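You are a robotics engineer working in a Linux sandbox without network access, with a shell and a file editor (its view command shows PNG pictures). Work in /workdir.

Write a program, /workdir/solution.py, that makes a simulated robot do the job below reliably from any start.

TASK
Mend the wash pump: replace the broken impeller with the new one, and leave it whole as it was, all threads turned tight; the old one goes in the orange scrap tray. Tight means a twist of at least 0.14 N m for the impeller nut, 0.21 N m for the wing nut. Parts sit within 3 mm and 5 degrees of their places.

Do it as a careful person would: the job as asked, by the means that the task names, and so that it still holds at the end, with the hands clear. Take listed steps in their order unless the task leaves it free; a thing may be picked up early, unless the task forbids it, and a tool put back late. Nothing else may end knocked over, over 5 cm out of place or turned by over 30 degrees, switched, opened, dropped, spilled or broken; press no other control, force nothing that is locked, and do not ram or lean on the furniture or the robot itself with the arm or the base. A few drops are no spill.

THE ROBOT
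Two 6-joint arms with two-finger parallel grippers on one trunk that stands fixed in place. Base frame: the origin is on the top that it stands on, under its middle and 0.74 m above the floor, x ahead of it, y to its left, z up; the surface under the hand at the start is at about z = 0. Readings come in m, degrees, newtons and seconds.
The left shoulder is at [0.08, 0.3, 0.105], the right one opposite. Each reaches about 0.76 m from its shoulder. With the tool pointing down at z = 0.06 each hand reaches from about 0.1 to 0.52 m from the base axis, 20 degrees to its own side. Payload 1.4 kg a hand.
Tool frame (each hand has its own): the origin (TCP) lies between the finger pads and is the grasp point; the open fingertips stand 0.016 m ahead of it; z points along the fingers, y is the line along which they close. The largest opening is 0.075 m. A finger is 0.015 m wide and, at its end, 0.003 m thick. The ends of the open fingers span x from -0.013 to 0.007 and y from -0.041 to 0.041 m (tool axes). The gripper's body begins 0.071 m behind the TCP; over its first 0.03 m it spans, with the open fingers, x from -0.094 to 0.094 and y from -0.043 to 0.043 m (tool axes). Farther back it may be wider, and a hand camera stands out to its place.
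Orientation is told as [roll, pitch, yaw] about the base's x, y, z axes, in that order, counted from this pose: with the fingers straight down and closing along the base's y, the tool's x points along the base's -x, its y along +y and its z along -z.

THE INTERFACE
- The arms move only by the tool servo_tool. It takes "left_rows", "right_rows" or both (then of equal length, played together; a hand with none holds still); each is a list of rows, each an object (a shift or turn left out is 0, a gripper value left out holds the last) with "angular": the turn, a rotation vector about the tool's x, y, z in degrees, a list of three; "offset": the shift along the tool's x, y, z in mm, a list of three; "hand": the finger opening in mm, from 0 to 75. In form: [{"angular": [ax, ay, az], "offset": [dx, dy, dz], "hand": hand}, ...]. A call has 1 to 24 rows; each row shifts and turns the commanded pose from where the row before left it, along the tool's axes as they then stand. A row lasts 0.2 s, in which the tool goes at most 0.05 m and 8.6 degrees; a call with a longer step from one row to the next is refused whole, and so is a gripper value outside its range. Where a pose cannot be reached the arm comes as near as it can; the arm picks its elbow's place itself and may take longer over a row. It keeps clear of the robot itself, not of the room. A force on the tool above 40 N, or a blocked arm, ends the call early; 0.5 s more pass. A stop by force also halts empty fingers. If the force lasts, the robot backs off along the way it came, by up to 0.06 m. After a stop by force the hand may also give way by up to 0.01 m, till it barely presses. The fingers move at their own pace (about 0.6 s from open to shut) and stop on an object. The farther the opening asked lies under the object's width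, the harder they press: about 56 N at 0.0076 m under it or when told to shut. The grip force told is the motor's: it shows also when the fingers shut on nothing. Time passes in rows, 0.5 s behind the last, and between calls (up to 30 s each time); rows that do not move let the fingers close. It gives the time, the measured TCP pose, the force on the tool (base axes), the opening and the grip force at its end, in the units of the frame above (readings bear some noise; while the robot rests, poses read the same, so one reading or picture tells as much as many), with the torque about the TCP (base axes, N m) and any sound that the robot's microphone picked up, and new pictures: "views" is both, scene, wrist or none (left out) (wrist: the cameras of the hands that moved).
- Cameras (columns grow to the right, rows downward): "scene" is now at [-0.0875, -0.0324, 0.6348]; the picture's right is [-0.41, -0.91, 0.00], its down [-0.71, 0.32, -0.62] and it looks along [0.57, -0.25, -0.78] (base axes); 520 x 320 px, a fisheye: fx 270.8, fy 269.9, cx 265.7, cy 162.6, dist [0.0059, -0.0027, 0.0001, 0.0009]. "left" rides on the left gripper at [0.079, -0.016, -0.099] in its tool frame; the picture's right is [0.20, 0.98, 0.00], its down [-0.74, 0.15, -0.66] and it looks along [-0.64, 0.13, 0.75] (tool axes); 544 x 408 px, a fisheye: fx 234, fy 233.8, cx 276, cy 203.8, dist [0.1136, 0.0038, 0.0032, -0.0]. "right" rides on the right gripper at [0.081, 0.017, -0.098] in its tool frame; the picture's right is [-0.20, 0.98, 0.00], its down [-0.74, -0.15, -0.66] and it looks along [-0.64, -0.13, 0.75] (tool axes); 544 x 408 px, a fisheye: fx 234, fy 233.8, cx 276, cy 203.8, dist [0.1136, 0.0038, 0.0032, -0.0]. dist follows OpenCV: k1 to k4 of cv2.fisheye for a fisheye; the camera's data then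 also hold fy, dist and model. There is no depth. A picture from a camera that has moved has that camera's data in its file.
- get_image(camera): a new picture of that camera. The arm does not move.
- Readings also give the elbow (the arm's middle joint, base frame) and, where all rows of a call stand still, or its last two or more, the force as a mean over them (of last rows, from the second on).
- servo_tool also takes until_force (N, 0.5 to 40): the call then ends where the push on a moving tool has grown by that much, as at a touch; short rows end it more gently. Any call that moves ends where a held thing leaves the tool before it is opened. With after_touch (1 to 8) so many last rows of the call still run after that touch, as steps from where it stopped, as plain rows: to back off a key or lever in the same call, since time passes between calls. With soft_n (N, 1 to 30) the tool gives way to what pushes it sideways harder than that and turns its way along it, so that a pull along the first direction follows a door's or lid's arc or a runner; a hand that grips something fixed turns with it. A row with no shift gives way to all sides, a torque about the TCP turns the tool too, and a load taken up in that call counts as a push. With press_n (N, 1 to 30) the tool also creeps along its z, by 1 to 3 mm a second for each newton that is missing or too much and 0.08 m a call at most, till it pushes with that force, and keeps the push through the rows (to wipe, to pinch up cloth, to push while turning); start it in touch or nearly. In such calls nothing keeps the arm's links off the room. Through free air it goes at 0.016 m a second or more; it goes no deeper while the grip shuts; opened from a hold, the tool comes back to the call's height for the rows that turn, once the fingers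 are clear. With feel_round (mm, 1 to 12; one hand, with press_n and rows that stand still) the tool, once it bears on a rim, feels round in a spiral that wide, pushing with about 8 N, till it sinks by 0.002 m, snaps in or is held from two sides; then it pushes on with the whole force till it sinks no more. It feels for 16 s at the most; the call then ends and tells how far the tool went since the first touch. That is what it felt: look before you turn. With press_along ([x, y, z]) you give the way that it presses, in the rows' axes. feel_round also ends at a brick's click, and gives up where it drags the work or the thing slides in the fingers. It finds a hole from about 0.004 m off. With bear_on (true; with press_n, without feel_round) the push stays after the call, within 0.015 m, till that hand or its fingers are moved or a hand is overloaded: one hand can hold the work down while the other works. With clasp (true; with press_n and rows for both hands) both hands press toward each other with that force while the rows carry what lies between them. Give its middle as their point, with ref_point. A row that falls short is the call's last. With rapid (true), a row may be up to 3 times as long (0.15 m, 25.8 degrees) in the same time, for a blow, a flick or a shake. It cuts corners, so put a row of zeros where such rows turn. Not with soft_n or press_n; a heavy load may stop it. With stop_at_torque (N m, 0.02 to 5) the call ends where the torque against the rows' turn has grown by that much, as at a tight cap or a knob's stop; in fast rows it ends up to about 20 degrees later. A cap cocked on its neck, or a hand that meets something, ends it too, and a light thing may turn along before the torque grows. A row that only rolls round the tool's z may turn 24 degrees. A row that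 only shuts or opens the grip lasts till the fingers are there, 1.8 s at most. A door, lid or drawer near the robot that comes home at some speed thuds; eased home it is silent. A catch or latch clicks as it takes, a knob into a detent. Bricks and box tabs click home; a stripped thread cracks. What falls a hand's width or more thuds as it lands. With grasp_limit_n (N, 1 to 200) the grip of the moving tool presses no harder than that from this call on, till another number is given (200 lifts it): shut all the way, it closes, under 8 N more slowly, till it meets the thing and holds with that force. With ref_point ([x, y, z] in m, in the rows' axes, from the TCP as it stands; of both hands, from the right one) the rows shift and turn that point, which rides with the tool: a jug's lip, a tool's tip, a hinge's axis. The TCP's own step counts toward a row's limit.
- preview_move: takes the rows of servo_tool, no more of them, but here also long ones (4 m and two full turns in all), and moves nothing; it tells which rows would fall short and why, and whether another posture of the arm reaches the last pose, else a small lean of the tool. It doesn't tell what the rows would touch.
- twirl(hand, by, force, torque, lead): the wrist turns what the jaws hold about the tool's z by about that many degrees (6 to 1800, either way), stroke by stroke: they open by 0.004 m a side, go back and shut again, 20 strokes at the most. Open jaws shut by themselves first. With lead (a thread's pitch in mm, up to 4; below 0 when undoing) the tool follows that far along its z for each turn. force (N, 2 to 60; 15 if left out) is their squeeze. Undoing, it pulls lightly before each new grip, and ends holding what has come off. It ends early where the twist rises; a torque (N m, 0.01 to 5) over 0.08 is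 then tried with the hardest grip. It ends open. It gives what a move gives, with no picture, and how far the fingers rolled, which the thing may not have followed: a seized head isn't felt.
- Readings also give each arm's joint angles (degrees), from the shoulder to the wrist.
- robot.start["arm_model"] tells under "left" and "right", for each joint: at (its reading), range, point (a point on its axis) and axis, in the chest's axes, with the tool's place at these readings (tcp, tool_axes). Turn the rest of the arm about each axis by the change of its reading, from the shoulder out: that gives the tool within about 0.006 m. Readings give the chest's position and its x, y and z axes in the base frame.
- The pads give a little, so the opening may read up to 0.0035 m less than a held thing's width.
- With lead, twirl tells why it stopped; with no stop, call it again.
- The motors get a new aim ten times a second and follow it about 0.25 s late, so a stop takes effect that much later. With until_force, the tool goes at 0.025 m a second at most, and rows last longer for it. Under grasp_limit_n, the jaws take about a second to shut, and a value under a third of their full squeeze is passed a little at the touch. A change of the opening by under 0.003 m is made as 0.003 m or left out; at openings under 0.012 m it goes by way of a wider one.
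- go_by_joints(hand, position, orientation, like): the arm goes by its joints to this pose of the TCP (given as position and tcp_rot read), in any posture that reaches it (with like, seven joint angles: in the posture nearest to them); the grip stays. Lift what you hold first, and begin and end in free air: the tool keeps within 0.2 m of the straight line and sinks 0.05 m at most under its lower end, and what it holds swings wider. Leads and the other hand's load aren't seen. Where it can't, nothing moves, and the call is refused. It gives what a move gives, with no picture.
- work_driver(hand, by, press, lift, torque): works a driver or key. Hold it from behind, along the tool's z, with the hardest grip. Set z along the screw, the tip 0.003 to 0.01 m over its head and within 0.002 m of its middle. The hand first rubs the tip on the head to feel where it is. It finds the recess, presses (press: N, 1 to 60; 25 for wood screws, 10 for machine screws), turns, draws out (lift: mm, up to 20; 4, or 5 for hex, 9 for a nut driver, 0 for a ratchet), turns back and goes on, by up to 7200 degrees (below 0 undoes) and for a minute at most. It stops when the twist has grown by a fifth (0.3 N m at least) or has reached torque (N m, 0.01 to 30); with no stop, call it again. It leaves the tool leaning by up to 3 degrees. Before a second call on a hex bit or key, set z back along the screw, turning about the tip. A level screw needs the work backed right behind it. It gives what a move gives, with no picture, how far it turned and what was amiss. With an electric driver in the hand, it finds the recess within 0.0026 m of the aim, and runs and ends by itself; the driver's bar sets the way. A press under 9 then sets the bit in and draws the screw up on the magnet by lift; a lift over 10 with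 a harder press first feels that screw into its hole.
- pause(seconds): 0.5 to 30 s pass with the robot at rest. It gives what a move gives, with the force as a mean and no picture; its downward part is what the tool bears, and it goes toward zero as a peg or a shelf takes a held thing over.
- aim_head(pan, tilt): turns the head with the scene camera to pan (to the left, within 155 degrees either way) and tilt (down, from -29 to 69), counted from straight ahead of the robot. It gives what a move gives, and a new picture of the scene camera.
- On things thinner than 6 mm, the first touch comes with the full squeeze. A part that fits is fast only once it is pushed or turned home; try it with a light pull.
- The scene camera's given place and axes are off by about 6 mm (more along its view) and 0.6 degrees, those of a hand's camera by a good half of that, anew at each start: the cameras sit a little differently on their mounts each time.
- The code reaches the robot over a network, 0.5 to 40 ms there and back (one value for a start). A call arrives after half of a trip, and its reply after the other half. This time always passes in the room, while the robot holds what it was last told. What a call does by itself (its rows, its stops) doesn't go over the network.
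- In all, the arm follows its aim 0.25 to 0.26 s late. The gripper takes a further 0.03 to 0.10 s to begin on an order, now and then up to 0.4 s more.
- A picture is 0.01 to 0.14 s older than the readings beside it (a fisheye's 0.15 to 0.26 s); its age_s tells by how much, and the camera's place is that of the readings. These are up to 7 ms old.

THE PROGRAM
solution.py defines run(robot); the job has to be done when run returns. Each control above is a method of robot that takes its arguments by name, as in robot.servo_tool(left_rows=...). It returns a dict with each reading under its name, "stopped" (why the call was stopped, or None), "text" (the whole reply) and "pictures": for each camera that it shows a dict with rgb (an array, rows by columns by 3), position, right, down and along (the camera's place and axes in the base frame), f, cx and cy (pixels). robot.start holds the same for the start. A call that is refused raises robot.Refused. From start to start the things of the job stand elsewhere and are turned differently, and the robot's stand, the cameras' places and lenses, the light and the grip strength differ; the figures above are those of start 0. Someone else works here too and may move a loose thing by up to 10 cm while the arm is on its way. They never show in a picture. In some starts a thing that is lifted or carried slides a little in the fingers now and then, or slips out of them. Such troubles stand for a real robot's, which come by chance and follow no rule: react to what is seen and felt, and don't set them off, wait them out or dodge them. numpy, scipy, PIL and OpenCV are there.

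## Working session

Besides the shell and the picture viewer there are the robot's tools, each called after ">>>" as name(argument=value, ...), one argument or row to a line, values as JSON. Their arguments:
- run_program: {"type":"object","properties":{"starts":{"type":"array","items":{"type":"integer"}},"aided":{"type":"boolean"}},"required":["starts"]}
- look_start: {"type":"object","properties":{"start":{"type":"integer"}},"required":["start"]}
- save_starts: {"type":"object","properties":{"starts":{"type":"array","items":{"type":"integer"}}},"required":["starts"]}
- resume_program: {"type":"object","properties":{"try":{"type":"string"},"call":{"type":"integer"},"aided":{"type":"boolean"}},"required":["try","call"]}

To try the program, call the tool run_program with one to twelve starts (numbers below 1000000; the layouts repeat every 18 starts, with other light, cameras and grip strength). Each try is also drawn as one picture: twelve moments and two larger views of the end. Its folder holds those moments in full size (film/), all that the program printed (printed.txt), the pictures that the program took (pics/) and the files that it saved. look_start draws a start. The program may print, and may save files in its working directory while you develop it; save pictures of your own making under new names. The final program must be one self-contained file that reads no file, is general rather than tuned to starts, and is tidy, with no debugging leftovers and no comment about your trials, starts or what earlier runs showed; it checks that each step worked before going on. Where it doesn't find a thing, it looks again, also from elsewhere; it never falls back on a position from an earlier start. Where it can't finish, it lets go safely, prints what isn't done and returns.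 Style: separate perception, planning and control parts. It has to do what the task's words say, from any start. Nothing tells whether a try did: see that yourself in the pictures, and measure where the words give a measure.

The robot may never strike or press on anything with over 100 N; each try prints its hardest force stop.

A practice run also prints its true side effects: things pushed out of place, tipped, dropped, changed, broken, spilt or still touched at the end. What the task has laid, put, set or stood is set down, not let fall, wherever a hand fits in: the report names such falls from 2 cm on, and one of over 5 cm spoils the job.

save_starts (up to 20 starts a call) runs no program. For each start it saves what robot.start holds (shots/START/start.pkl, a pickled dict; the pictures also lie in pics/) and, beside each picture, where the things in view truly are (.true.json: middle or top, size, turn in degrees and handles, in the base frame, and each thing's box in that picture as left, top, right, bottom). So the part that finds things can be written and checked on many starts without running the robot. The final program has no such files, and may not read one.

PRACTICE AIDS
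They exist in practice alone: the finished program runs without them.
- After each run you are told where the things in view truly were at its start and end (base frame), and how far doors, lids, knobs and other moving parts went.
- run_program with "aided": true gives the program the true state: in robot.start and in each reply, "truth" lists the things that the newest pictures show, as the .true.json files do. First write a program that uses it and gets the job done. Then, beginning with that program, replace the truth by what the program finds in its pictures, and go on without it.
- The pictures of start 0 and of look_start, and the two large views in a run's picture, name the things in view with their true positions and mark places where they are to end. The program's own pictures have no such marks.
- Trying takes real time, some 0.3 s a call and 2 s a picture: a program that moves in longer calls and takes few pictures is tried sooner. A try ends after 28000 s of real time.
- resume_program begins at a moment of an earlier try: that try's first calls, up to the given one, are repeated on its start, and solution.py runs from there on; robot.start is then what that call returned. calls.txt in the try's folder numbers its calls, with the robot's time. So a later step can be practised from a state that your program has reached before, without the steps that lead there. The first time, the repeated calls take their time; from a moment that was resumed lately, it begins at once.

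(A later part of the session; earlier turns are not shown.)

>>> run_program(
  starts=[50,49,40,37,41,42],
  aided=true,
)

```text
start 50: the program ran to its end; ended at 830 s after 419 calls; force stops 0; side effects: none; picture: runs/017_start50/film.png
truly, at the start (base frame, m): new impeller middle [0.113, -0.094, 0.012], turned 128.0 degrees; pump housing middle [0.253, 0.0, 0.104], turned -90.0 degrees; wing nut middle [0.32, 0.0, 0.12], turned -90.0 degrees; wing nut middle [0.226, 0.049, 0.12], turned -90.0 degrees; wing nut middle [0.226, -0.049, 0.12], turned -90.0 degrees; scrap top [0.25, -0.31, 0.012], turned -90.0 degrees; orange scrap tray middle [0.25, -0.31, 0.019], turned -90.0 degrees; teal t-shirt middle [0.311, -0.567, 0.032], its own corners (two of the hem, then the upper outer ends) [[0.315, -0.646, 0.001], [0.307, -0.574, 0.001], [0.409, -0.518, 0.001], [0.234, -0.622, 0.001]], the middle of its top edge [0.333, -0.483, 0.005], 21% lying open; pump leaflet middle [0.596, 0.021, 0.133], turned -91.0 degrees; wash pump motor middle [0.26, 0.0, 0.065], turned -90.0 degrees; green parts board middle [0.27, 0.0, 0.004], turned -90.0 degrees
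truly, at the end (base frame, m): new impeller middle [0.26, 0.0, 0.085], turned 135.0 degrees; guide ring middle [0.258, -0.174, 0.025], turned -84.0 degrees; pump housing middle [0.238, 0.17, 0.038], turned -90.0 degrees; wing nut middle [0.373, 0.153, 0.018], turned -47.0 degrees; wing nut middle [0.375, 0.227, 0.018], turned -34.0 degrees; broken impeller middle [0.251, -0.308, 0.019], turned -104.0 degrees; scrap top [0.25, -0.31, 0.012], turned -90.0 degrees; teal t-shirt middle [0.311, -0.567, 0.032], its own corners (two of the hem, then the upper outer ends) [[0.315, -0.646, 0.001], [0.307, -0.574, 0.001], [0.409, -0.518, 0.001], [0.234, -0.622, 0.001]], the middle of its top edge [0.333, -0.483, 0.005], 21% lying open; orange scrap tray middle [0.25, -0.31, 0.019], turned -90.0 degrees
Trying to fit the impeller nut: the fingers do not get hold of the impeller nut.
Trying to fit the impeller nut: the fingers have missed the impeller nut.
Trying to fit the impeller nut: the fingers have met something beside the impeller nut.
Trying to fit the impeller nut: the impeller nut is not where it was.
Not done: fit the impeller nut; fit the guide ring; fit the housing; fit the wing nut; fit the wing nut; fit the wing nut; check the scrap tray; take the hands away.
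t 830 calls 419 cpu 50

start 49: the program ran to its end; ended at 1353 s after 695 calls; force stops 0; side effects: none; picture: runs/017_start49/film.png
truly, at the start (base frame, m): new impeller middle [0.228, -0.179, 0.015], turned -29.0 degrees; guide ring middle [0.26, -0.05, 0.091], turned -90.0 degrees; pump housing middle [0.253, -0.05, 0.104], turned -90.0 degrees; wing nut middle [0.32, -0.05, 0.12], turned -90.0 degrees; wing nut middle [0.226, -0.001, 0.12], turned -90.0 degrees; wing nut middle [0.226, -0.099, 0.12], turned -90.0 degrees; scrap top [0.25, -0.36, 0.012], turned -90.0 degrees; orange scrap tray middle [0.25, -0.36, 0.019], turned -90.0 degrees; pump leaflet middle [0.598, -0.138, 0.133], turned -91.0 degrees; wash pump motor middle [0.26, -0.05, 0.065], turned -90.0 degrees; green parts board middle [0.27, -0.05, 0.004], turned -90.0 degrees; teal t-shirt middle [0.311, -0.617, 0.032], its own corners (two of the hem, then the upper outer ends) [[0.315, -0.696, 0.001], [0.307, -0.624, 0.001], [0.409, -0.568, 0.001], [0.234, -0.672, 0.001]], the middle of its top edge [0.333, -0.533, 0.005], 21% lying open
truly, at the end (base frame, m): guide ring middle [0.26, -0.05, 0.091], turned -91.0 degrees; pump housing middle [0.253, -0.051, 0.104], turned -90.0 degrees; impeller nut middle [0.26, -0.05, 0.099], turned 58.0 degrees; wing nut middle [0.32, -0.05, 0.12], turned 114.0 degrees; wing nut middle [0.226, -0.001, 0.12], turned 133.0 degrees; wing nut middle [0.226, -0.099, 0.12], turned 120.0 degrees; broken impeller middle [0.249, -0.36, 0.019], turned -113.0 degrees; scrap top [0.25, -0.36, 0.012], turned -90.0 degrees; teal t-shirt middle [0.311, -0.617, 0.032], its own corners (two of the hem, then the upper outer ends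) [[0.315, -0.696, 0.001], [0.307, -0.624, 0.001], [0.409, -0.568, 0.001], [0.234, -0.672, 0.001]], the middle of its top edge [0.333, -0.533, 0.005], 21% lying open; orange scrap tray middle [0.25, -0.36, 0.019], turned -90.0 degrees
The pump is mended.
t 1353 calls 695 cpu 65

start 40: the program ran to its end; ended at 1323 s after 698 calls; force stops 0; side effects: none; picture: runs/017_start40/film.png
truly, at the start (base frame, m): new impeller middle [0.132, -0.069, 0.015], turned -125.0 degrees; guide ring middle [0.26, 0.0, 0.091], turned -90.0 degrees; pump housing middle [0.253, 0.0, 0.104], turned -90.0 degrees; wing nut middle [0.32, 0.0, 0.12], turned -90.0 degrees; wing nut middle [0.226, 0.049, 0.12], turned -90.0 degrees; wing nut middle [0.226, -0.049, 0.12], turned -90.0 degrees; scrap top [0.25, -0.31, 0.012], turned -90.0 degrees; orange scrap tray middle [0.25, -0.31, 0.019], turned -90.0 degrees; teal t-shirt middle [0.311, -0.567, 0.032], its own corners (two of the hem, then the upper outer ends) [[0.315, -0.646, 0.001], [0.307, -0.574, 0.001], [0.409, -0.518, 0.001], [0.234, -0.622, 0.001]], the middle of its top edge [0.333, -0.483, 0.005], 21% lying open; pump leaflet middle [0.596, 0.024, 0.133], turned -91.0 degrees; wash pump motor middle [0.26, 0.0, 0.065], turned -90.0 degrees; green parts board middle [0.27, 0.0, 0.004], turned -90.0 degrees
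truly, at the end (base frame, m): new impeller middle [0.26, 0.0, 0.085], turned -156.0 degrees; guide ring middle [0.26, 0.0, 0.091], turned -90.0 degrees; pump housing middle [0.254, 0.0, 0.104], turned -90.0 degrees; impeller nut middle [0.26, 0.0, 0.099], turned 63.0 degrees; wing nut middle [0.32, 0.0, 0.12], turned 26.0 degrees; wing nut middle [0.226, 0.05, 0.12], turned 14.0 degrees; wing nut middle [0.226, -0.049, 0.12], turned 128.0 degrees; broken impeller middle [0.252, -0.312, 0.019], turned -105.0 degrees; scrap top [0.25, -0.313, 0.012], turned -90.0 degrees; teal t-shirt middle [0.311, -0.567, 0.032], its own corners (two of the hem, then the upper outer ends) [[0.315, -0.646, 0.001], [0.307, -0.574, 0.001], [0.409, -0.518, 0.001], [0.234, -0.622, 0.001]], the middle of its top edge [0.333, -0.483, 0.005], 21% lying open; orange scrap tray middle [0.25, -0.313, 0.019], turned -90.0 degrees
The pump is mended.
t 1323 calls 698 cpu 66

start 37: the program ran to its end; ended at 1336 s after 686 calls; force stops 0; side effects: none; picture: runs/017_start37/film.png
truly, at the start (base frame, m): new impeller middle [0.136, -0.203, 0.015], turned -54.0 degrees; pump housing middle [0.253, 0.0, 0.104], turned -90.0 degrees; wing nut middle [0.32, 0.0, 0.12], turned -90.0 degrees; wing nut middle [0.226, 0.049, 0.12], turned -90.0 degrees; wing nut middle [0.226, -0.049, 0.12], turned -90.0 degrees; scrap top [0.25, -0.31, 0.012], turned -90.0 degrees; orange scrap tray middle [0.25, -0.31, 0.019], turned -90.0 degrees; teal t-shirt middle [0.311, -0.567, 0.032], its own corners (two of the hem, then the upper outer ends) [[0.315, -0.646, 0.001], [0.307, -0.574, 0.001], [0.409, -0.518, 0.001], [0.234, -0.622, 0.001]], the middle of its top edge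 [0.333, -0.483, 0.005], 21% lying open; wash pump motor middle [0.26, 0.0, 0.065], turned -90.0 degrees; green parts board middle [0.27, 0.0, 0.004], turned -90.0 degrees; pump leaflet middle [0.595, 0.0, 0.133], turned -90.0 degrees
truly, at the end (base frame, m): guide ring middle [0.26, -0.002, 0.091], turned -90.0 degrees; pump housing middle [0.254, -0.001, 0.104], turned -90.0 degrees; wing nut middle [0.321, -0.001, 0.12], turned 122.0 degrees; wing nut middle [0.226, 0.048, 0.12], turned 9.0 degrees; wing nut middle [0.226, -0.05, 0.12], turned 116.0 degrees; broken impeller middle [0.251, -0.312, 0.019], turned -103.0 degrees; scrap top [0.25, -0.31, 0.012], turned -90.0 degrees; teal t-shirt middle [0.311, -0.567, 0.032], its own corners (two of the hem, then the upper outer ends) [[0.315, -0.646, 0.001], [0.307, -0.574, 0.001], [0.409, -0.518, 0.001], [0.234, -0.622, 0.001]], the middle of its top edge [0.333, -0.483, 0.005], 21% lying open; orange scrap tray middle [0.25, -0.31, 0.019], turned -90.0 degrees
The pump is mended.
t 1336 calls 686 cpu 67

start 41: the program ran to its end; ended at 1292 s after 673 calls; force stops 0; side effects: none; picture: runs/017_start41/film.png
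truly, at the start (base frame, m): new impeller middle [0.254, -0.142, 0.015], turned -99.0 degrees; guide ring middle [0.26, 0.05, 0.091], turned -90.0 degrees; pump housing middle [0.253, 0.05, 0.104], turned -90.0 degrees; wing nut middle [0.32, 0.05, 0.12], turned -90.0 degrees; wing nut middle [0.226, 0.099, 0.12], turned -90.0 degrees; wing nut middle [0.226, 0.001, 0.12], turned -90.0 degrees; scrap top [0.25, -0.26, 0.012], turned -90.0 degrees; orange scrap tray middle [0.25, -0.26, 0.019], turned -90.0 degrees; teal t-shirt middle [0.311, -0.517, 0.032], its own corners (two of the hem, then the upper outer ends) [[0.315, -0.596, 0.001], [0.307, -0.524, 0.001], [0.409, -0.468, 0.001], [0.234, -0.572, 0.001]], the middle of its top edge [0.333, -0.433, 0.005], 21% lying open; wash pump motor middle [0.26, 0.05, 0.065], turned -90.0 degrees; green parts board middle [0.27, 0.05, 0.004], turned -90.0 degrees; pump leaflet middle [0.595, 0.05, 0.133], turned -90.0 degrees
truly, at the end (base frame, m): new impeller middle [0.26, 0.05, 0.085], turned -137.0 degrees; guide ring middle [0.259, 0.05, 0.091], turned -90.0 degrees; pump housing middle [0.253, 0.051, 0.104], turned -90.0 degrees; impeller nut middle [0.26, 0.05, 0.099], turned 76.0 degrees; wing nut middle [0.32, 0.05, 0.12], turned 30.0 degrees; wing nut middle [0.225, 0.1, 0.12], turned 22.0 degrees; wing nut middle [0.225, 0.001, 0.12], turned 135.0 degrees; broken impeller middle [0.252, -0.26, 0.019], turned -78.0 degrees; scrap top [0.25, -0.26, 0.012], turned -90.0 degrees; teal t-shirt middle [0.311, -0.517, 0.032], its own corners (two of the hem, then the upper outer ends) [[0.315, -0.596, 0.001], [0.307, -0.524, 0.001], [0.409, -0.468, 0.001], [0.234, -0.572, 0.001]], the middle of its top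 edge [0.333, -0.433, 0.005], 21% lying open; orange scrap tray middle [0.25, -0.26, 0.019], turned -90.0 degrees
The pump is mended.
t 1292 calls 673 cpu 63

start 42: the program ran to its end; ended at 1321 s after 687 calls; force stops 0; side effects: none; picture: runs/017_start42/film.png
truly, at the start (base frame, m): new impeller middle [0.103, -0.129, 0.011], turned -145.0 degrees; pump housing middle [0.253, 0.0, 0.104], turned -90.0 degrees; wing nut middle [0.32, 0.0, 0.12], turned -90.0 degrees; wing nut middle [0.226, 0.049, 0.12], turned -90.0 degrees; wing nut middle [0.226, -0.049, 0.12], turned -90.0 degrees; scrap top [0.246, -0.258, 0.012], turned -8.0 degrees; orange scrap tray middle [0.246, -0.258, 0.019], turned -8.0 degrees; teal t-shirt middle [0.311, -0.567, 0.032], its own corners (two of the hem, then the upper outer ends) [[0.315, -0.646, 0.001], [0.307, -0.574, 0.001], [0.409, -0.518, 0.001], [0.234, -0.622, 0.001]], the middle of its top edge [0.333, -0.483, 0.005], 21% lying open; wash pump motor middle [0.26, 0.0, 0.065], turned -90.0 degrees; green parts board middle [0.27, 0.0, 0.004], turned -90.0 degrees; pump leaflet middle [0.595, 0.0, 0.133], turned -90.0 degrees
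truly, at the end (base frame, m): new impeller middle [0.26, 0.0, 0.085], turned -149.0 degrees; guide ring middle [0.259, 0.001, 0.091], turned -90.0 degrees; pump housing middle [0.253, 0.001, 0.104], turned -90.0 degrees; impeller nut middle [0.26, 0.0, 0.099], turned 55.0 degrees; wing nut middle [0.32, 0.0, 0.12], turned 24.0 degrees; wing nut middle [0.226, 0.05, 0.12], turned 17.0 degrees; wing nut middle [0.226, -0.049, 0.12], turned 130.0 degrees; broken impeller middle [0.244, -0.26, 0.019], turned -119.0 degrees; scrap top [0.245, -0.26, 0.012], turned -9.0 degrees; teal t-shirt middle [0.311, -0.567, 0.032], its own corners (two of the hem, then the upper outer ends) [[0.315, -0.646, 0.001], [0.307, -0.574, 0.001], [0.409, -0.518, 0.001], [0.234, -0.622, 0.001]], the middle of its top edge [0.333, -0.483, 0.005], 21% lying open; orange scrap tray middle [0.245, -0.26, 0.019], turned -9.0 degrees
The pump is mended.
t 1321 calls 687 cpu 63
```

```bash
cd /workdir; cat dev/tr.sh dev/tc.sh; grep -n "======\|TROUBLE" runs/017_start50/trace.txt | cut -c1-170
```

```text
#!/bin/bash
# tr.sh run from_step to_step [width]
awk "/====== step $2 /{p=1} /====== step $3 /{p=0} p" /workdir/runs/$1/trace.txt | sed 's/  */ /g; s/\[ /[/g; s/ \]/]/g; s/\. / /g; s/\.\]/]/g; s/-0 /0 /g' | cut -c1-${4:-230}
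#!/bin/bash
# tc.sh run from_call to_call [width]: a compact trace
awk -v a=$2 -v b=$3 '/^#[0-9]+ /{n=substr($1,2)+0} n>=a&&n<=b' /workdir/runs/$1/trace.txt | grep -v "stopped in row" | sed -E "s/  +/ /g; s/\[ /[/g; s/ \]/]/g; s/\. / /g; s/\.\]/]/g; s/-0([] ])/0\1/g; s/'rapid': True,? ?//; s/'//g; s/\{\}//; s/stop_at_torque/ST/; s/until_force/UF/; s/ col 1.00//; s/ sd\[.*//; s/ \[[0-9]+\] / /; s/ q4 [0-9]+//; s/(lag\[[^]]*\])\[[^]]*\]/\1/; s/ \/ ([0-9.]+) n[0-9]+ d\[[^]]*\]/ \/\1/" | awk '/^ (at|twist) /{printf "%s",$0; next} {printf "\n%s",$0} END{print ""}' | cut -c1-${4:-260}
1:====== step 0 find the pump at call 0 t 0 cpu 0
7:====== step 1 learn how the hands are off at call 3 t 9 cpu 8
53:====== step 2 take off the wing nut at call 38 t 73 cpu 16
127:====== step 3 take off the wing nut at call 89 t 182 cpu 19
203:====== step 4 take off the wing nut at call 141 t 286 cpu 23
285:====== step 5 take off the housing at call 199 t 405 cpu 27
311:====== step 6 take off the guide ring at call 220 t 441 cpu 29
337:====== step 7 take off the impeller nut at call 240 t 475 cpu 31
414:====== step 8 put the old impeller in the tray at call 295 t 596 cpu 34
441:====== step 9 fit the new impeller at call 313 t 629 cpu 36
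482:====== step 10 fit the impeller nut at call 338 t 662 cpu 39
532:!!!!!! TROUBLE <run_path>.Trouble: the fingers do not get hold of the impeller nut
586:!!!!!! TROUBLE <run_path>.Trouble: the fingers have missed the impeller nut
606:!!!!!! TROUBLE <run_path>.Trouble: the fingers have met something beside the impeller nut
614:!!!!!! TROUBLE <run_path>.Trouble: the impeller nut is not where it was
617:====== step 10 take the hands away at call 418 t 825 cpu 50
619:====== end t 830 calls 419 cpu 50
```

```bash
cd /workdir; dev/tc.sh 017_start50 338 419 300
```

```text
#340 r 28r p[209 -509.9 185.2] yaw -55.2 lean 2.9 lag[-0.3 -2.5 0.2] F[0.6 -1.7 0.8] T[0.03 0.04 0.02] o 69.6 g 0
#341 l 19r [44.0] p[384.2 286.4 63.7] yaw -1.9 lean 0.2 lag[-1.8 2.2 -5.2] F[-0.2 -0.1 0.9] T[-0.01 0.02 -0.01] o 43.8 g 0
 see@342 impeller nut ok 0.72 n91 d[-0.3 0.4 0.1 0 0 0] /0.73 at [382.4 288.3 7.4] yaw 144.7 tilt 0.0 | true [381 287 8] yaw 53.0 tilt 0
#343 l 6r {UF: 15} p[383.8 286.7 35] yaw -1.8 lean 0.2 lag[-1.5 1.5 -5.5] F[0 -0.1 0.8] T[-0.02 0 0.02] o 43.8 g 0
 see@344 impeller nut ok 0.80 n91 d[-0.3 -0.3 0.6 -0.2 0 0] /0.81 at [382.3 288.3 7.7] yaw 144.7 tilt 0.1 | true [381 287 8] yaw 53.0 tilt 0
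#345 l 3r p[382.7 287.5 30.3] yaw -1.7 lean 0.1 lag[-0.5 0.7 -3.7] trim[-1.1 1.1 0 0 -0.2 -0.2] F[0.9 0.3 -0.2] T[-0.01 -0.01 -0.01] o 43.8 g 0
#346 l 3r p[382.5 287.3 27.9] yaw -2.0 lean 0.2 lag[-0.2 1 -1.2] trim[-1.6 1.8 -3.7 0.2 -0.3 -0.5] F[-0.9 0.1 0.4] T[0.01 0.05 -0.02] o 43.8 g 0
#347 l 3r p[381.5 288.7 26] yaw -1.9 lean 0.2 lag[0.8 -0.5 0.6] trim[-1.7 2.8 -4.8 0.1 -0.4 -0.5] F[2.5 0.2 0] T[0.01 0.04 0.04] o 43.8 g 0
#348 l 3r [16.5] p[382.2 289.1 26.2] yaw -2.2 lean 0.3 lag[0.1 -0.9 0.4] trim[-1.7 2.8 -4.8 0.1 -0.4 -0.5] F[-0.3 -0.1 -0.1] T[0.02 -0.01 -0.01] o 20.6 g 34
#349 l 5r {UF: 8} p[383.4 288.9 34.2] yaw -2.2 lean 0.2 lag[-1 -0.6 2.5] trim[-1.7 2.8 -4.8 0.1 -0.4 -0.5] F[0.3 -0.1 -1.3] T[0.02 0 0.01] o 20.6 g 34
#350 l 4r {UF: 15} p[383 288.7 49.6] yaw -2.2 lean 0.3 lag[-0.6 -0.5 2.1] trim[-1.7 2.8 -4.8 0.1 -0.4 -0.5] F[0.5 0 -1.6] T[0.03 -0.02 0.01] o 20.6 g 34
 see@351 impeller nut ok 0.95 n46 d[-0.5 -0.4 0.8 -0.2 0.3 0] /0.95 at [383.7 288.9 31.8] yaw 144.7 tilt 0.4 inhand [-0.6 0 14.8] | true [382 287 31] yaw 53.0 tilt 0
#352 l 18r p[266.5 -3.8 154.6] yaw 33.8 lean 0.3 lag[-4.9 3 -3.5] F[0.4 -0.8 0] T[-0.01 0.02 0.01] o 20.6 g 34
 see@353 motor ok 0.79 n243 d[1.3 0.4 0 0 0 0] /0.81 at [262.4 -0.2 8] yaw 0.5 tilt 0.1 | true [260 0 8] yaw -90.0 tilt 0
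 see@353 impeller nut ok 0.84 n46 d[0.1 0 0.1 0 -0.1 0] /0.86 at [265.8 -3.4 136.6] yaw -179.4 tilt 0.4 offseat [3.19 -3.26 45.62] inhand [-0.5 0.1 14.8] | true [262 -4 138] yaw 89.0 tilt 0 offseat [2 -4 47]
#354 l 3r p[266.8 -3.9 129.7] yaw 33.9 lean 0.5 lag[-4.6 3.4 -1.8] F[2 -2.4 0.1] T[-0.01 0.01 -0.03] o 20.6 g 34
 see@355 motor ok 0.77 n233 d[0.3 0.1 0.2 0 0 0] /0.78 at [262.5 -0.1 8] yaw 0.5 tilt 0.1 | true [260 0 8] yaw -90.0 tilt 0
 see@355 impeller nut ok 0.84 n46 d[0 0 0.1 0 0 0] /0.86 at [266.3 -3.1 111.6] yaw -179.2 tilt 0.6 offseat [3.59 -2.98 20.59] inhand [-0.5 0 14.7] | true [263 -4 112] yaw 89.0 tilt 1 offseat [3 -4 21]
#356 l 5r p[263 -0.6 128.7] yaw 34.1 lean 0.3 lag[-0.8 0.1 -3.9] trim[-3.2 2.3 0 -0.1 -0.4 0] F[2.1 -2.4 0.8] T[-0.02 0.03 0.01] o 20.6 g 33
#357 l 3r p[262.9 -0.8 127.2] yaw 34.1 lean 0.2 lag[-0.6 0.4 -4] trim[-3.8 2.4 0 -0.3 -0.6 -0.2] F[2 -2.1 0.6] T[-0.03 0 -0.04] o 20.6 g 34
#358 l 3r p[262.3 -0.3 126.1] yaw 34.1 lean 0.2 lag[0 -0.1 -4.2] trim[-4.3 2.7 0 -0.3 -0.6 -0.4] F[1.5 -2.3 0.6] T[-0.01 0.02 -0.01] o 20.6 g 34
#359 l 6r {UF: 9} p[261.5 -0.5 120.7] yaw 33.7 lean 0.1 lag[0.8 0.1 -4] trim[-4.3 2.7 0 -0.3 -0.6 -0.6] F[1.2 -1.3 0.3] T[0.01 0 0.02] o 20.6 g 34
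#360 l 6r {UF: 9} p[262.1 -0.9 116.6] yaw 33.7 lean 0.4 lag[0.2 0.5 -4.9] trim[-4.3 2.7 0 -0.3 -0.6 -0.6] F[2.3 -1.8 0.6] T[0.01 0.07 -0.06] o 20.6 g 35
 see@361 motor ok 0.78 n232 d[-0.8 -1.2 -0.1 -0.1 0.1 -0.1] /0.78 at [262.5 -0.2 8] yaw 0.5 tilt 0.1 | true [260 0 8] yaw -90.0 tilt 0
 see@361 impeller nut ok 0.85 n46 d[0 0 0.1 0 0 0] /0.87 at [262.7 0.3 98.6] yaw -179.3 tilt 0.2 offseat [0.04 0.48 7.65] inhand [-0.5 0.1 14.6] | true [259 0 100] yaw 89.0 tilt 0 offseat [-1 0 9]
#362 l 17r {ST: 0.09} p[266.8 -2.4 118] yaw -145.4 lean 0.3 lag[-4.2 1.7 -4.9] F[0 -0.2 1.5] T[0.02 -0.02 0.01] o 20.6 g 34 twist -90.1 unwound 5.500 | true [264 -3 101] yaw -90.0 tilt 0 offseat [4 -3 10]
#363 l 11r [44.0] p[265.9 -1.6 119.5] yaw 34.2 lean 0.4 lag[-3.3 1.4 -3.9] F[1.3 -1.8 0.7] T[0.05 -0.01 0.04] o 43.6 g 0
 see@364 motor ok 0.74 n236 d[0.6 0 0.2 0 0 0.1] /0.74 at [262.8 -0.2 8] yaw 0.5 tilt 0.1 | true [260 0 8] yaw -90.0 tilt 0
#365 l 3r p[264.3 -1.8 118.6] yaw 34.2 lean 0.4 lag[-1.3 1.7 -3.1] trim[-2.3 0.8 -1.6 -0.2 -0.3 -0.2] F[2 -2.2 0.7] T[0.02 0.02 -0.04] o 43.6 g 0
#366 l 18r [18.0]{ST: 0.09} p[268.7 -5.6 117] yaw -145.5 lean 0.4 lag[-5.6 5.5 -2.8] trim[0 0 -1.6 0 0 0] F[0.8 -2 0.6] T[0.02 -0.01 0.01] o 17.6 g 0 twist -90.0 unwound 5.000 | true [270 -6 89] yaw -147.0 tilt 89 offseat [10 -6 -2]
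#367 l 5r [44.0] p[267.3 -3.8 120.1] yaw -116.1 lean 0.3 lag[-4.4 3.6 -5.1] trim[0 0 -1.6 0 0 0] F[-1.3 2.4 -0.9] T[0 0.03 -0.01] o 43.6 g 0
 see@368 motor ok 0.77 n268 d[0.2 0.4 0.1 0 0 0.1] /0.77 at [262.9 -0.1 8] yaw 0.6 tilt 0.1 | true [260 0 8] yaw -90.0 tilt 0
#369 l 3r p[263.6 1 116] yaw -115.6 lean 0.8 lag[-0.6 -1.1 -0.8] trim[-3.1 3.4 -3.6 0.3 0.1 0.1] F[1.7 -3.1 0.9] T[0.05 -0.01 -0.04] o 43.8 g 0
#370 l 3r [18.0] p[268.9 -2.5 116.9] yaw -115.5 lean 0.9 lag[-5.9 2.5 -1.9] trim[-3.1 3.4 -3.6 0.3 0.1 0.1] F[1.7 -1.6 1.5] T[0.02 0 0.02] o 18.0 g 1
#371 l 3r [44.0] p[266 0.1 117.7] yaw -115.7 lean 0.5 lag[-3 -0.2 -2.6] trim[-3.1 3.4 -3.6 0.3 0.1 0.1] F[-0.7 1.7 -1.2] T[0 -0.04 0.01] o 44.0 g 0
!!!!!! TROUBLE <run_path>.Trouble: the fingers do not get hold of the impeller nut
#372 l 3r [60.0] p[264.7 0.2 117.5] yaw -115.7 lean 0.3 lag[-1.7 -0.3 -2.4] trim[-3.1 3.4 -3.6 0.3 0.1 0.1] F[-0.2 0.1 0] T[-0.02 -0.03 -0.02] o 60.0 g 0
#373 l 8r {UF: 15} p[264.7 0 166.3] yaw -115.6 lean 1.6 lag[-2 0.3 -1.2] trim[-3.1 3.4 -3.6 0.3 0.1 0.1] F[0.2 0.4 -0.9] T[-0.01 0 -0.02] o 60.0 g 0
#375 l 27r p[206.4 507.8 190.3] yaw 55.2 lean 3.9 lag[2 4.6 -5.4] F[-0.1 0.9 0.5] T[0 -0.01 -0.02] o 60.0 g 0
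#376 r 24r [75.0] p[257.1 -11 189.4] yaw 56.1 lean 8.6 lag[-0.6 1.3 0.7] F[0.8 2.6 1.7] T[-0.01 0.03 0] o 74.6 g 0
 see@377 motor ok 0.75 n297 d[0.3 0.1 -0.1 0 0 -0.2] /0.77 at [262.8 -0.1 8] yaw 0.5 tilt 0.1 | true [260 0 8] yaw -90.0 tilt 0
 see@377 impeller nut NO 0.39 n91 d[-0.9 -0.5 -2.8 0.2 -0.3 0] /0.48 col 0.79 at [262.9 -0.1 96] yaw 0.5 tilt 0.1 offseat [0 0 5] | true [267 -9 89] yaw -117.0 tilt 90 offseat [7 -9 -2]
 search@377 impeller nut NO (array([262.83, -0.09, 8]), 70, np.float64(74.00335389829584)) at [262.9 -0.1 96] yaw -179.2 tilt 0.1 0.1s 
 search@377 impeller nut NO (array([262.98, -0.08, 96]), 180) at [262.9 -0.1 96] yaw -179.2 tilt 0.1 0.3s 
#378 r 12r [75.0] p[257.1 -8.8 189.6] yaw -13.9 lean 6.3 lag[-0.1 -0.5 0.3] F[-0.5 -0.1 -0.6] T[-0.01 -0.03 0.03] o 74.6 g 0
 see@379 motor ok 0.77 n297 d[0.5 -0.6 0.7 0 0 0] /0.77 at [262.9 -0.2 8] yaw 0.5 tilt 0.1 | true [260 0 8] yaw -90.0 tilt 0
 see@379 impeller nut ok 0.34 n91 d[0.6 0.7 0.7 -0.2 0.1 0] /0.57 at [268 -8.4 97.2] yaw 0.6 tilt 2.2 offseat [4.94 -8.22 6.21] | true [267 -9 89] yaw -117.0 tilt 90 offseat [7 -9 -2]
 search@379 impeller nut NO (array([262.86, -0.25, 8.01]), 70, np.float64(74.00771111333384)) at [262.9 -0.1 96] yaw -179.2 tilt 0.1 0.1s 
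 search@379 impeller nut NO (array([262.98, -0.08, 96]), 180) at [262.9 -0.1 96] yaw -179.2 tilt 0.1 0.3s 
#380 r 22r [75.0] p[256.4 -8.1 190.6] yaw -234.8 lean 6.5 lag[0.7 -1.6 -0.1] F[-0.5 -0.8 -1] T[0.05 0.03 0] o 74.6 g 0
 see@381 motor ok 0.75 n297 d[0.3 1.3 0.1 0.2 -0.1 0.2] /0.75 at [262.9 -0.2 8] yaw 0.6 tilt 0.1 | true [260 0 8] yaw -90.0 tilt 0
 see@381 impeller nut NO 0.35 n91 d[1.9 0.6 0.5 -0.1 0.5 0] /0.44 col 0.67 at [263 -0.2 96] yaw 0.6 tilt 0.1 offseat [0 0 5] | true [267 -9 89] yaw -117.0 tilt 90 offseat [7 -9 -2]
 search@381 impeller nut NO (array([262.88, -0.2 , 8]), 70, np.float64(74.00257532026916)) at [262.9 -0.1 96] yaw -179.2 tilt 0.1 0.1s 
 search@381 impeller nut NO (array([262.98, -0.08, 96]), 180) at [262.9 -0.1 96] yaw -179.2 tilt 0.1 0.3s 
#382 r 12r [75.0] p[183.6 -98.3 190.4] yaw 58.4 lean 3.9 lag[1.2 -0.6 -0.3] F[0.4 1.2 1.2] T[-0.01 -0.04 0.01] o 74.6 g 0
 see@383 motor ok 0.70 n294 d[1.4 -1.1 -0.2 -0.1 -0.1 0] /0.71 col 0.96 at [263.2 -0.1 8] yaw 0.7 tilt 0.1 | true [260 0 8] yaw -90.0 tilt 0
 see@383 impeller nut ok 0.33 n91 d[0 -0.4 -1.6 0.2 0.2 0] /0.49 at [268.6 -9.2 95.8] yaw 0.7 tilt 1.2 offseat [5.12 -9.13 4.81] | true [267 -9 89] yaw -117.0 tilt 90 offseat [7 -9 -2]
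 search@383 impeller nut ok (array([263.22, -0.14, 7.99]), 70, np.float64(73.99051941815978)) at [273.5 -12.5 74.4] yaw -0.1 tilt 3.2 0.1s | true [267 -9 89] yaw -117.0 tilt 90 offseat [7 -9 -2]
#384 r 7r [75.0] p[266.8 -21.6 190.4] yaw 87.7 lean 8.0 lag[0.1 -0.2 -0.6] F[-1.2 -2 -1.5] T[0.01 0.02 0] o 74.6 g 0
 see@385 impeller nut ok 0.39 n75 d[-1.3 -1.3 1.7 0 0 -0.2] /0.52 at [273.5 -2.6 75.4] yaw -0.3 tilt 1.8 offseat [10.14 -2.64 -15.61] | true [267 -9 89] yaw -117.0 tilt 90 offseat [7 -9 -2]
 plan impeller nut -> on_pump: right yaw 9 pitch 0 0.1s
#386 r 13r [44.0] p[272.1 -2.7 126.9] yaw 9.7 lean 1.8 lag[1.1 -0.3 -0.4] F[-1.2 -1 0.2] T[-0.03 -0.01 0.01] o 43.6 g 0
 see@387 impeller nut ok 0.36 n60 d[-0.1 -0.3 0.9 -0.3 1.1 0.4] /0.52 at [268.4 13.2 71.8] yaw -0.2 tilt 1.6 offseat [5.31 13.25 -19.22] | true [267 -9 89] yaw -117.0 tilt 90 offseat [7 -9 -2]
 plan impeller nut -> on_pump: left yaw -99 pitch 0 0.1s
#389 r 27r p[207.4 -511.8 184] yaw -55.4 lean 2.7 lag[1.6 -0.7 1.3] F[1.1 -1.6 1.2] T[0.03 -0.02 -0.01] o 43.6 g 0
#391 l 28r [44.0] p[272.9 10.4 129.1] yaw -98.5 lean 1.5 lag[-4.9 2.3 -6.3] F[-0.5 0.5 0.5] T[0.06 -0.02 0.02] o 44.0 g 0
 see@392 impeller nut ok 0.32 n29 d[4 1.3 -4.9 -0.1 -3.4 -1.6] /0.43 at [256.5 12 74.9] yaw 0.8 tilt 1.0 offseat [-6.6 12.15 -16.07] | true [267 -9 89] yaw -117.0 tilt 90 offseat [7 -9 -2]
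 plan impeller nut -> on_pump: left yaw -56 pitch 0 0.1s
#393 l 8r [44.0] p[261.1 9.6 131.3] yaw -55.5 lean 1.1 lag[-4.4 2.3 -5.3] F[-1 1 -0.6] T[0.01 -0.01 -0.02] o 44.0 g 0
 see@394 impeller nut ok 0.42 n61 d[0.2 -0.4 0.6 -0.4 0.2 3.4] /0.40 col 0.95 at [256.5 11.7 75.5] yaw 3.1 tilt 1.2 offseat [-6.48 12 -15.54] | true [267 -9 89] yaw -117.0 tilt 90 offseat [7 -9 -2]
#395 l 6r {UF: 15} p[260.8 9.4 105.6] yaw -55.3 lean 1.1 lag[-4 2.3 -8] F[2.4 -2.9 8.4] T[-0.06 0.07 -0.02] o 44.0 g 1
 see@396 impeller nut ok 0.36 n61 d[0.1 0.6 0.3 0.6 -0.1 1.7] /0.49 col 0.96 at [246.8 -0.3 77.3] yaw -1.5 tilt 2.7 offseat [-16.11 -0.01 -13.72] | true [266 -10 90] yaw -118.0 tilt 88 offseat [6 -10 -1]
#397 l 8r p[257.2 8.1 105] yaw -56.9 lean 2.5 lag[-10.6 -7.5 -8.4] trim[-3.2 1.8 0 -0.3 0.1 -0.3] F[6.1 0.6 11] T[0 0.13 0.09] o 43.8 g 0
#398 l 4r p[256.6 7.4 103.9] yaw -57.1 lean 2.4 lag[-10 -6.8 -7.3] trim[-6 -5.7 -6 -1.5 1.5 -0.4] F[4.9 4.5 17.2] T[-0.08 0.08 0.06] o 44.4 g 2
#399 l 3r p[256.4 7.3 103.9] yaw -57.1 lean 2.4 lag[-9.8 -6.7 -7.3] trim[-6 -6 -6 -1.5 1.5 -0.4] F[5.7 5.7 17.7] T[-0.15 0.12 0.11] o 44.4 g 2
#400 l 3r [16.5] p[261.8 12.2 105.6] yaw -58.2 lean 3.9 lag[-15.2 -11.6 -8.7] trim[-6 -6 -6 -1.5 1.5 -0.4] F[6.1 5.6 21.2] T[0.04 -0.22 0.09] o 25.6 g 47
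!!!!!! TROUBLE <run_path>.Trouble: the fingers have missed the impeller nut
#401 l 3r [42.0] p[263.3 12.8 105.4] yaw -58.1 lean 4.6 lag[-16.7 -12.2 -8.5] trim[-6 -6 -6 -1.5 1.5 -0.4] F[8.1 4.3 22.3] T[-0.07 0.16 0.1] o 40.6 g 0
#402 l 8r {UF: 15} p[246.9 -8.1 145.8] yaw -57.1 lean 4.3 lag[0.1 8.6 0.3] trim[-6 -6 -6 -1.5 1.5 -0.4] F[-1.4 2.5 -1.4] T[0.06 -0.03 -0.01] o 41.6 g 0
#403 l 24r p[208.8 508.2 191.8] yaw 55.6 lean 3.9 lag[-0.3 4.2 -6.8] F[0.6 1.8 1.2] T[0 -0.01 0] o 41.6 g 0
#404 r 24r [75.0] p[238.8 -10.2 188.5] yaw 58.1 lean 8.1 lag[2.3 0 1.6] F[1.2 3.3 2] T[-0.02 0.02 0.02] o 74.6 g 0
 see@405 motor ok 0.72 n285 d[-0.1 0.7 0.1 0.1 0 0] /0.73 at [262.8 0 8] yaw 0.7 tilt 0.1 | true [260 0 8] yaw -90.0 tilt 0
 see@405 impeller nut NO 0.40 n92 d[0.8 -0.5 1.3 0.5 0.3 0] /0.41 col 0.79 at [262.9 0 96] yaw 0.7 tilt 0.1 offseat [0 0 5] | true [329 -35 8] yaw 115.0 tilt 0 offseat [69 -35 -83]
 search@405 impeller nut ok (array([262.82, -0.05, 7.98]), 70, np.float64(73.98468643151803)) at [272.6 6.3 74.3] yaw -0.0 tilt 0.9 0.1s | true [329 -35 8] yaw 115.0 tilt 0 offseat [69 -35 -83]
#406 r 24r p[206.7 -511.5 183.4] yaw -54.7 lean 3.2 lag[2.6 -1.1 1.5] F[-0.1 -0.5 0.2] T[0.01 -0.02 0.02] o 74.6 g 0
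#407 l 22r [75.0] p[270.1 11.3 194.6] yaw -19.0 lean 8.5 lag[-4.3 4.3 -4.7] F[-1.8 1.8 -1.5] T[-0.01 -0.02 -0.02] o 74.6 g 0
 see@408 impeller nut ok 0.50 n54 d[1.7 1.8 -2.3 1.1 -0.1 0.1] /0.49 col 0.75 at [273.9 7.8 71.9] yaw 0.1 tilt 0.3 offseat [11.11 7.72 -19.07] 
 plan impeller nut -> on_pump: left yaw -24 pitch 0 0.1s
#409 l 5r [44.0] p[277.3 5.1 129.5] yaw -23.0 lean 0.5 lag[-3.3 2.6 -6.6] F[-0.9 0.9 0.1] T[-0.01 -0.01 0.01] o 43.6 g 0
 see@410 impeller nut ok 0.53 n49 d[-0.5 0.1 -0.6 0.7 0.4 0] /0.55 col 0.84 at [273.8 8 71.6] yaw 0.1 tilt 1.0 offseat [11.04 7.94 -19.38] 
#411 l 6r {UF: 15} p[276.5 4.4 106.6] yaw -23.1 lean 0.8 lag[0 0 0] F[2.5 -1.5 15.8] T[0.02 0.04 0.01] o 43.6 g 0
!!!!!! TROUBLE <run_path>.Trouble: the fingers have met something beside the impeller nut
#412 l 3r [59.6] p[276.8 4.1 106.4] yaw -23.1 lean 1.0 lag[-0.3 0.3 0.3] F[-1.9 2.6 -0.9] T[-0.02 -0.02 -0.01] o 59.6 g 0
#413 l 8r {UF: 15} p[277.5 3.8 154.9] yaw -23.1 lean 2.1 lag[-1.2 1 1.7] F[0 -0.1 -0.4] T[-0.03 0 0.01] o 59.6 g 0
 plan impeller nut -> on_pump: left yaw -84 pitch 0 0.1s
#415 l 11r [44.0] p[272.8 7.9 124] yaw -83.6 lean 1.3 lag[1 -0.3 -1.4] F[0.1 0 0.8] T[0.03 -0.02 -0.01] o 43.6 g 0
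 see@416 impeller nut NO 0.35 n54 d[1.1 -0.4 0.1 -0.9 0.2 0] /0.38 at [273.8 8 71.6] yaw 0.1 tilt 1.0 offseat [11.04 7.94 -19.38] 
 search@416 impeller nut NO (array([273.77, 8 , 71.62]), 135) at [273.8 8 71.6] yaw 0.1 tilt 1.0 0.2s 
!!!!!! TROUBLE <run_path>.Trouble: the impeller nut is not where it was
#417 l 3r [59.6] p[273.3 8.4 122.6] yaw -83.5 lean 1.1 lag[0.6 -0.8 0] F[1.6 -1.9 0.9] T[-0.02 -0.01 0.02] o 59.6 g 0
#418 l 8r {UF: 15} p[273.5 7.2 171.1] yaw -83.8 lean 4.5 lag[-0.1 1.4 1.4] F[-0.2 0.3 -0.6] T[-0.03 0 0.05] o 59.6 g 0
====== step 10 take the hands away at call 418 t 825 cpu 50
#419 l 23r p[207.2 512.9 184.5] yaw 54.8 lean 3.7 lag[1.5 -0.5 0.5] F[0.5 1.7 1] T[-0.01 0.01 -0.03] o 59.6 g 0
====== end t 830 calls 419 cpu 50
```

```bash
cd /workdir; cat > /tmp/lags.py <<'EOF'
import re,glob,numpy as np
np.set_printoptions(precision=1,suppress=True,linewidth=200)
def vec(s): return np.array([float(x) for x in s.split()])
for run in sorted(glob.glob('runs/01[47]_*')):
    step=None; data={}
    for l in open(run+'/trace.txt'):
        m=re.match(r'====== step (\d+)',l)
        if m: step=int(m[1])
        m=re.match(r'#(\d+) \[\d+\] (\w) (\d+)r (.*?) p\[(.*?)\] yaw (\S+) lean (\S+) lag\[(.*?)\]\[(.*?)\](?: trim\[(.*?)\])? F\[(.*?)\].* o (\S+) g (\S+)',l)
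        if m and step in (10,13,14,15):
            lag=vec(m[8]); trim=vec(m[10])[:3] if m[10] else np.zeros(3)
            d=data.setdefault(step,dict(open=[],shut=[],touch=None,side=m[2]))
            if 'rapid' in m[4]: d['open' if float(m[13])<3 else 'shut'].append(lag+trim); d['side']=m[2]
            elif 'until_force' in m[4] and not d['open'] and not d['shut']: d['touch']=(trim,lag,vec(m[11])); 
    for s,d in data.items():
        if len(d['open'])>2:
            o=np.array(d['open']); sh=np.array(d['shut'])
            print(run[5:],s,d['side'],'touch trim',d['touch'][0][:2],'lag',d['touch'][1],'Fz',d['touch'][2][2],'| open',o.mean(0),'sd',o.std(0),'| first',sh[0])
EOF
python3 /tmp/lags.py | sed -E 's/  +/ /g; s/\[ /[/g; s/ \]/]/g'
```

```text
014_start20 10 r touch trim [0. 0.] lag [0. 0. 0.] Fz 8.1 | open [0.5 0.8 0.1] sd [0.4 0.6 0.6] | first [-0.9 0.2 -0.1]
014_start20 13 r touch trim [0. 0.] lag [0. 0. 0.] Fz 0.0 | open [0.2 1.5 0.3] sd [0.5 0.6 0.6] | first [0.1 0.1 -0.6]
014_start20 14 l touch trim [0. 0.] lag [0. 0. 0.] Fz 0.9 | open [-0.1 -1.1 2.2] sd [0.4 0.3 0.5] | first [-0.6 -1.6 -1.1]
014_start20 15 l touch trim [-0.3 -0.6] lag [-0.8 -0.1 -2.8] Fz 7.2 | open [0.5 0.8 0.4] sd [0.6 0.8 0.5] | first [0.2 -0.7 -0.5]
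014_start21 10 r touch trim [0.5 -0.3] lag [0.5 0.5 -2.5] Fz 6.3 | open [0.9 -0.6 -0.4] sd [0.9 0.7 0.6] | first [-0.3 0.2 -0.9]
014_start21 13 r touch trim [0. 0.] lag [0. 0. 0.] Fz -0.6 | open [-0.9 0.6 -0.2] sd [0.4 0.4 0.5] | first [-0.2 -0.1 -1.]
014_start21 14 l touch trim [0. 0.] lag [0. 0. 0.] Fz 0.5 | open [-0.5 1.7 0.6] sd [0.6 1. 0.5] | first [0.4 -1.1 -0.7]
014_start21 15 r touch trim [0. 0.] lag [0. 0. 0.] Fz 2.8 | open [0.5 0.1 1.7] sd [1.1 0.6 0.6] | first [-0.4 0.2 -0.5]
014_start25 10 r touch trim [0. 0.] lag [0. 0. 0.] Fz 0.1 | open [-0.4 0.5 0.5] sd [0.4 0.6 0.6] | first [0. 0.1 -0.3]
014_start25 13 r touch trim [-0.8 0.5] lag [0.4 0.1 -1.3] Fz 2.6 | open [-0.7 1.1 -0.3] sd [0.5 0.4 0.6] | first [-0.7 1.1 0.3]
014_start25 14 l touch trim [-0.3 0.1] lag [-0.3 0.6 -2.4] Fz 6.6 | open [0.4 -0.4 0.6] sd [0.5 0.4 0.4] | first [0.4 0.5 -1.1]
014_start25 15 r touch trim [1.9 -0.2] lag [-0.5 1. -2.4] Fz 3.7 | open [0.7 -1.1 1.3] sd [0.4 0.5 0.5] | first [1.2 -0.6 -0.6]
014_start31 10 r touch trim [0. 0.] lag [0. 0. 0.] Fz 9.5 | open [-0.1 0.3 -0.7] sd [0.5 0.6 0.7] | first [-0.6 0.4 -0.7]
014_start34 10 l touch trim [0. 0.] lag [0. 0. 0.] Fz -1.7 | open [0.9 -0.7 1.2] sd [0.6 0.5 0.7] | first [0.3 0.8 -0.8]
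014_start34 13 l touch trim [0. 1.8] lag [-0.5 -0.5 -2.3] Fz 6.4 | open [-1.4 0.7 1.] sd [0.6 0.4 0.2] | first [-0.6 0.6 -1.1]
014_start34 14 l touch trim [0. 0.] lag [0. 0. 0.] Fz 0.5 | open [0.1 0.9 1.2] sd [0.5 0.7 0.4] | first [-0.5 0.1 -0.7]
014_start34 15 l touch trim [0.7 -1.1] lag [0.2 0.6 -2.3] Fz 7.6 | open [0.8 0.4 2.5] sd [0.6 0.4 1.1] | first [-0.9 0.2 -1.]
014_start36 10 r touch trim [0.7 0.6] lag [-0.6 -0.4 -2.2] Fz 7.5 | open [0.8 0.8 -0.3] sd [0.6 0.7 0.7] | first [-0.9 0.3 -0.7]
014_start36 13 r touch trim [0. 0.] lag [0. 0. 0.] Fz 6.8 | open [-0.5 -0.9 -0.2] sd [0.6 0.4 0.3] | first [-0.5 0.3 -0.1]
014_start36 14 r touch trim [0. 0.] lag [0. 0. 0.] Fz -1.1 | open [-0. 0.6 -0.9] sd [0.9 0.5 1.] | first [-0.3 -0.2 -0.5]
014_start36 15 r touch trim [0. 0.] lag [0. 0. 0.] Fz 8.8 | open [1.2 -0.2 -0.6] sd [0.6 0.4 0.8] | first [-0.2 -0.4 -0.2]
017_start37 10 r touch trim [0.1 -0.5] lag [-0.3 -1.3 -2.6] Fz 8.5 | open [-0.8 -0.6 0.2] sd [0.4 0.4 0.3] | first [0.1 -0.2 -1.6]
017_start37 13 r touch trim [0. 0.] lag [0. 0. 0.] Fz -1.2 | open [0.4 1.3 -0.3] sd [0.7 0.4 0.6] | first [-0.2 0.6 0.8]
017_start37 14 l touch trim [0. 0.] lag [0. 0. 0.] Fz 12.3 | open [-0. 0.3 -1.9] sd [0.4 0.3 0.9] | first [0.6 1. -0.3]
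017_start37 15 r touch trim [2.9 -0.5] lag [-0.6 -0.8 -1.6] Fz 1.2 | open [2.3 -1.3 1.] sd [0.3 0.5 0.3] | first [1. -0.4 -0.7]
017_start40 10 r touch trim [0. 1.9] lag [0.3 -0.2 -3.7] Fz 6.4 | open [-0.3 1.2 0.2] sd [0.7 0.8 0.5] | first [0.5 0.2 -1.5]
017_start40 13 r touch trim [1.2 0.4] lag [0.8 -0.7 -1.9] Fz 6.9 | open [-0.2 0.2 1.9] sd [0.7 0.7 0.6] | first [-0.2 0.1 -0.4]
017_start40 14 l touch trim [0. 0.] lag [0. 0. 0.] Fz 0.2 | open [0.8 0.6 0.7] sd [0.7 0.8 0.5] | first [-1.2 -0.9 -1.5]
017_start40 15 l touch trim [0.4 -0.3] lag [-0.2 0.3 -2.6] Fz 7.5 | open [1.8 1.4 1.3] sd [0.8 0.8 1.1] | first [-0.6 0.9 -0.7]
017_start41 10 l touch trim [0. 0.] lag [0. 0. 0.] Fz 9.9 | open [-0.7 -0.7 0.4] sd [0.8 0.5 0.4] | first [-0.7 0.5 -0.4]
017_start41 13 r touch trim [-0.1 0.] lag [-0.2 0.6 -2.8] Fz 1.3 | open [-0.9 -0.8 -2.1] sd [0.3 0.4 0.4] | first [-0.6 0.5 -1.6]
017_start41 14 l touch trim [0. 0.] lag [0. 0. 0.] Fz -1.4 | open [-0. -0.5 -1.] sd [0.5 0.3 0.7] | first [-0.8 0.4 -0.3]
017_start41 15 l touch trim [0. 0.] lag [0. 0. 0.] Fz 8.7 | open [-0.3 1.2 1.5] sd [0.3 0.3 0.7] | first [-0.9 0.2 0.1]
017_start42 10 r touch trim [1.4 2.3] lag [-0.6 1.1 -2.5] Fz 5.9 | open [1.7 1.9 0.9] sd [0.6 0.3 0.7] | first [-0.2 1.1 0.4]
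017_start42 13 r touch trim [3. 1.8] lag [-0.6 1.3 -2.3] Fz 14.5 | open [3.1 0.6 5.] sd [1.1 0.4 0.9] | first [1.6 -0.3 -1.1]
017_start42 14 l touch trim [0. 0.] lag [0. 0. 0.] Fz 1.6 | open [1.4 -1.4 0.4] sd [0.9 0.9 0.7] | first [-0.2 -0.2 -0.5]
017_start42 15 l touch trim [0.2 -0.9] lag [0. 0.6 -2.8] Fz 8.1 | open [0.1 1.1 0.7] sd [0.4 0.5 0.4] | first [-0.6 0.1 -1.]
017_start49 10 r touch trim [0.8 0.9] lag [0.5 -1. -1.9] Fz 7.4 | open [0.3 0.5 1.9] sd [0.3 0.4 0.8] | first [-0.3 0.2 -0.1]
017_start49 13 r touch trim [0.4 0.3] lag [-0.6 -0.1 -2.5] Fz 5.9 | open [0.2 -0.2 -0.5] sd [0.5 0.4 0.5] | first [0.3 0.1 -1.]
017_start49 14 r touch trim [0. 0.] lag [0. 0. 0.] Fz 2.8 | open [0.1 0.1 1.5] sd [0.6 0.4 0.4] | first [0.1 0. -0.9]
017_start49 15 r touch trim [1.4 0.6] lag [0.1 -1.1 -2.] Fz 8.5 | open [1.3 0.1 0.6] sd [0.3 0.8 0.4] | first [-0.1 -0.9 -0.4]
017_start50 10 l touch trim [-4.3 2.7] lag [0.2 0.5 -4.9] Fz 0.6 | open [-4.4 3.5 -5.] sd [0.9 1.7 1.2] | first [-4.2 1.7 -4.9]
```

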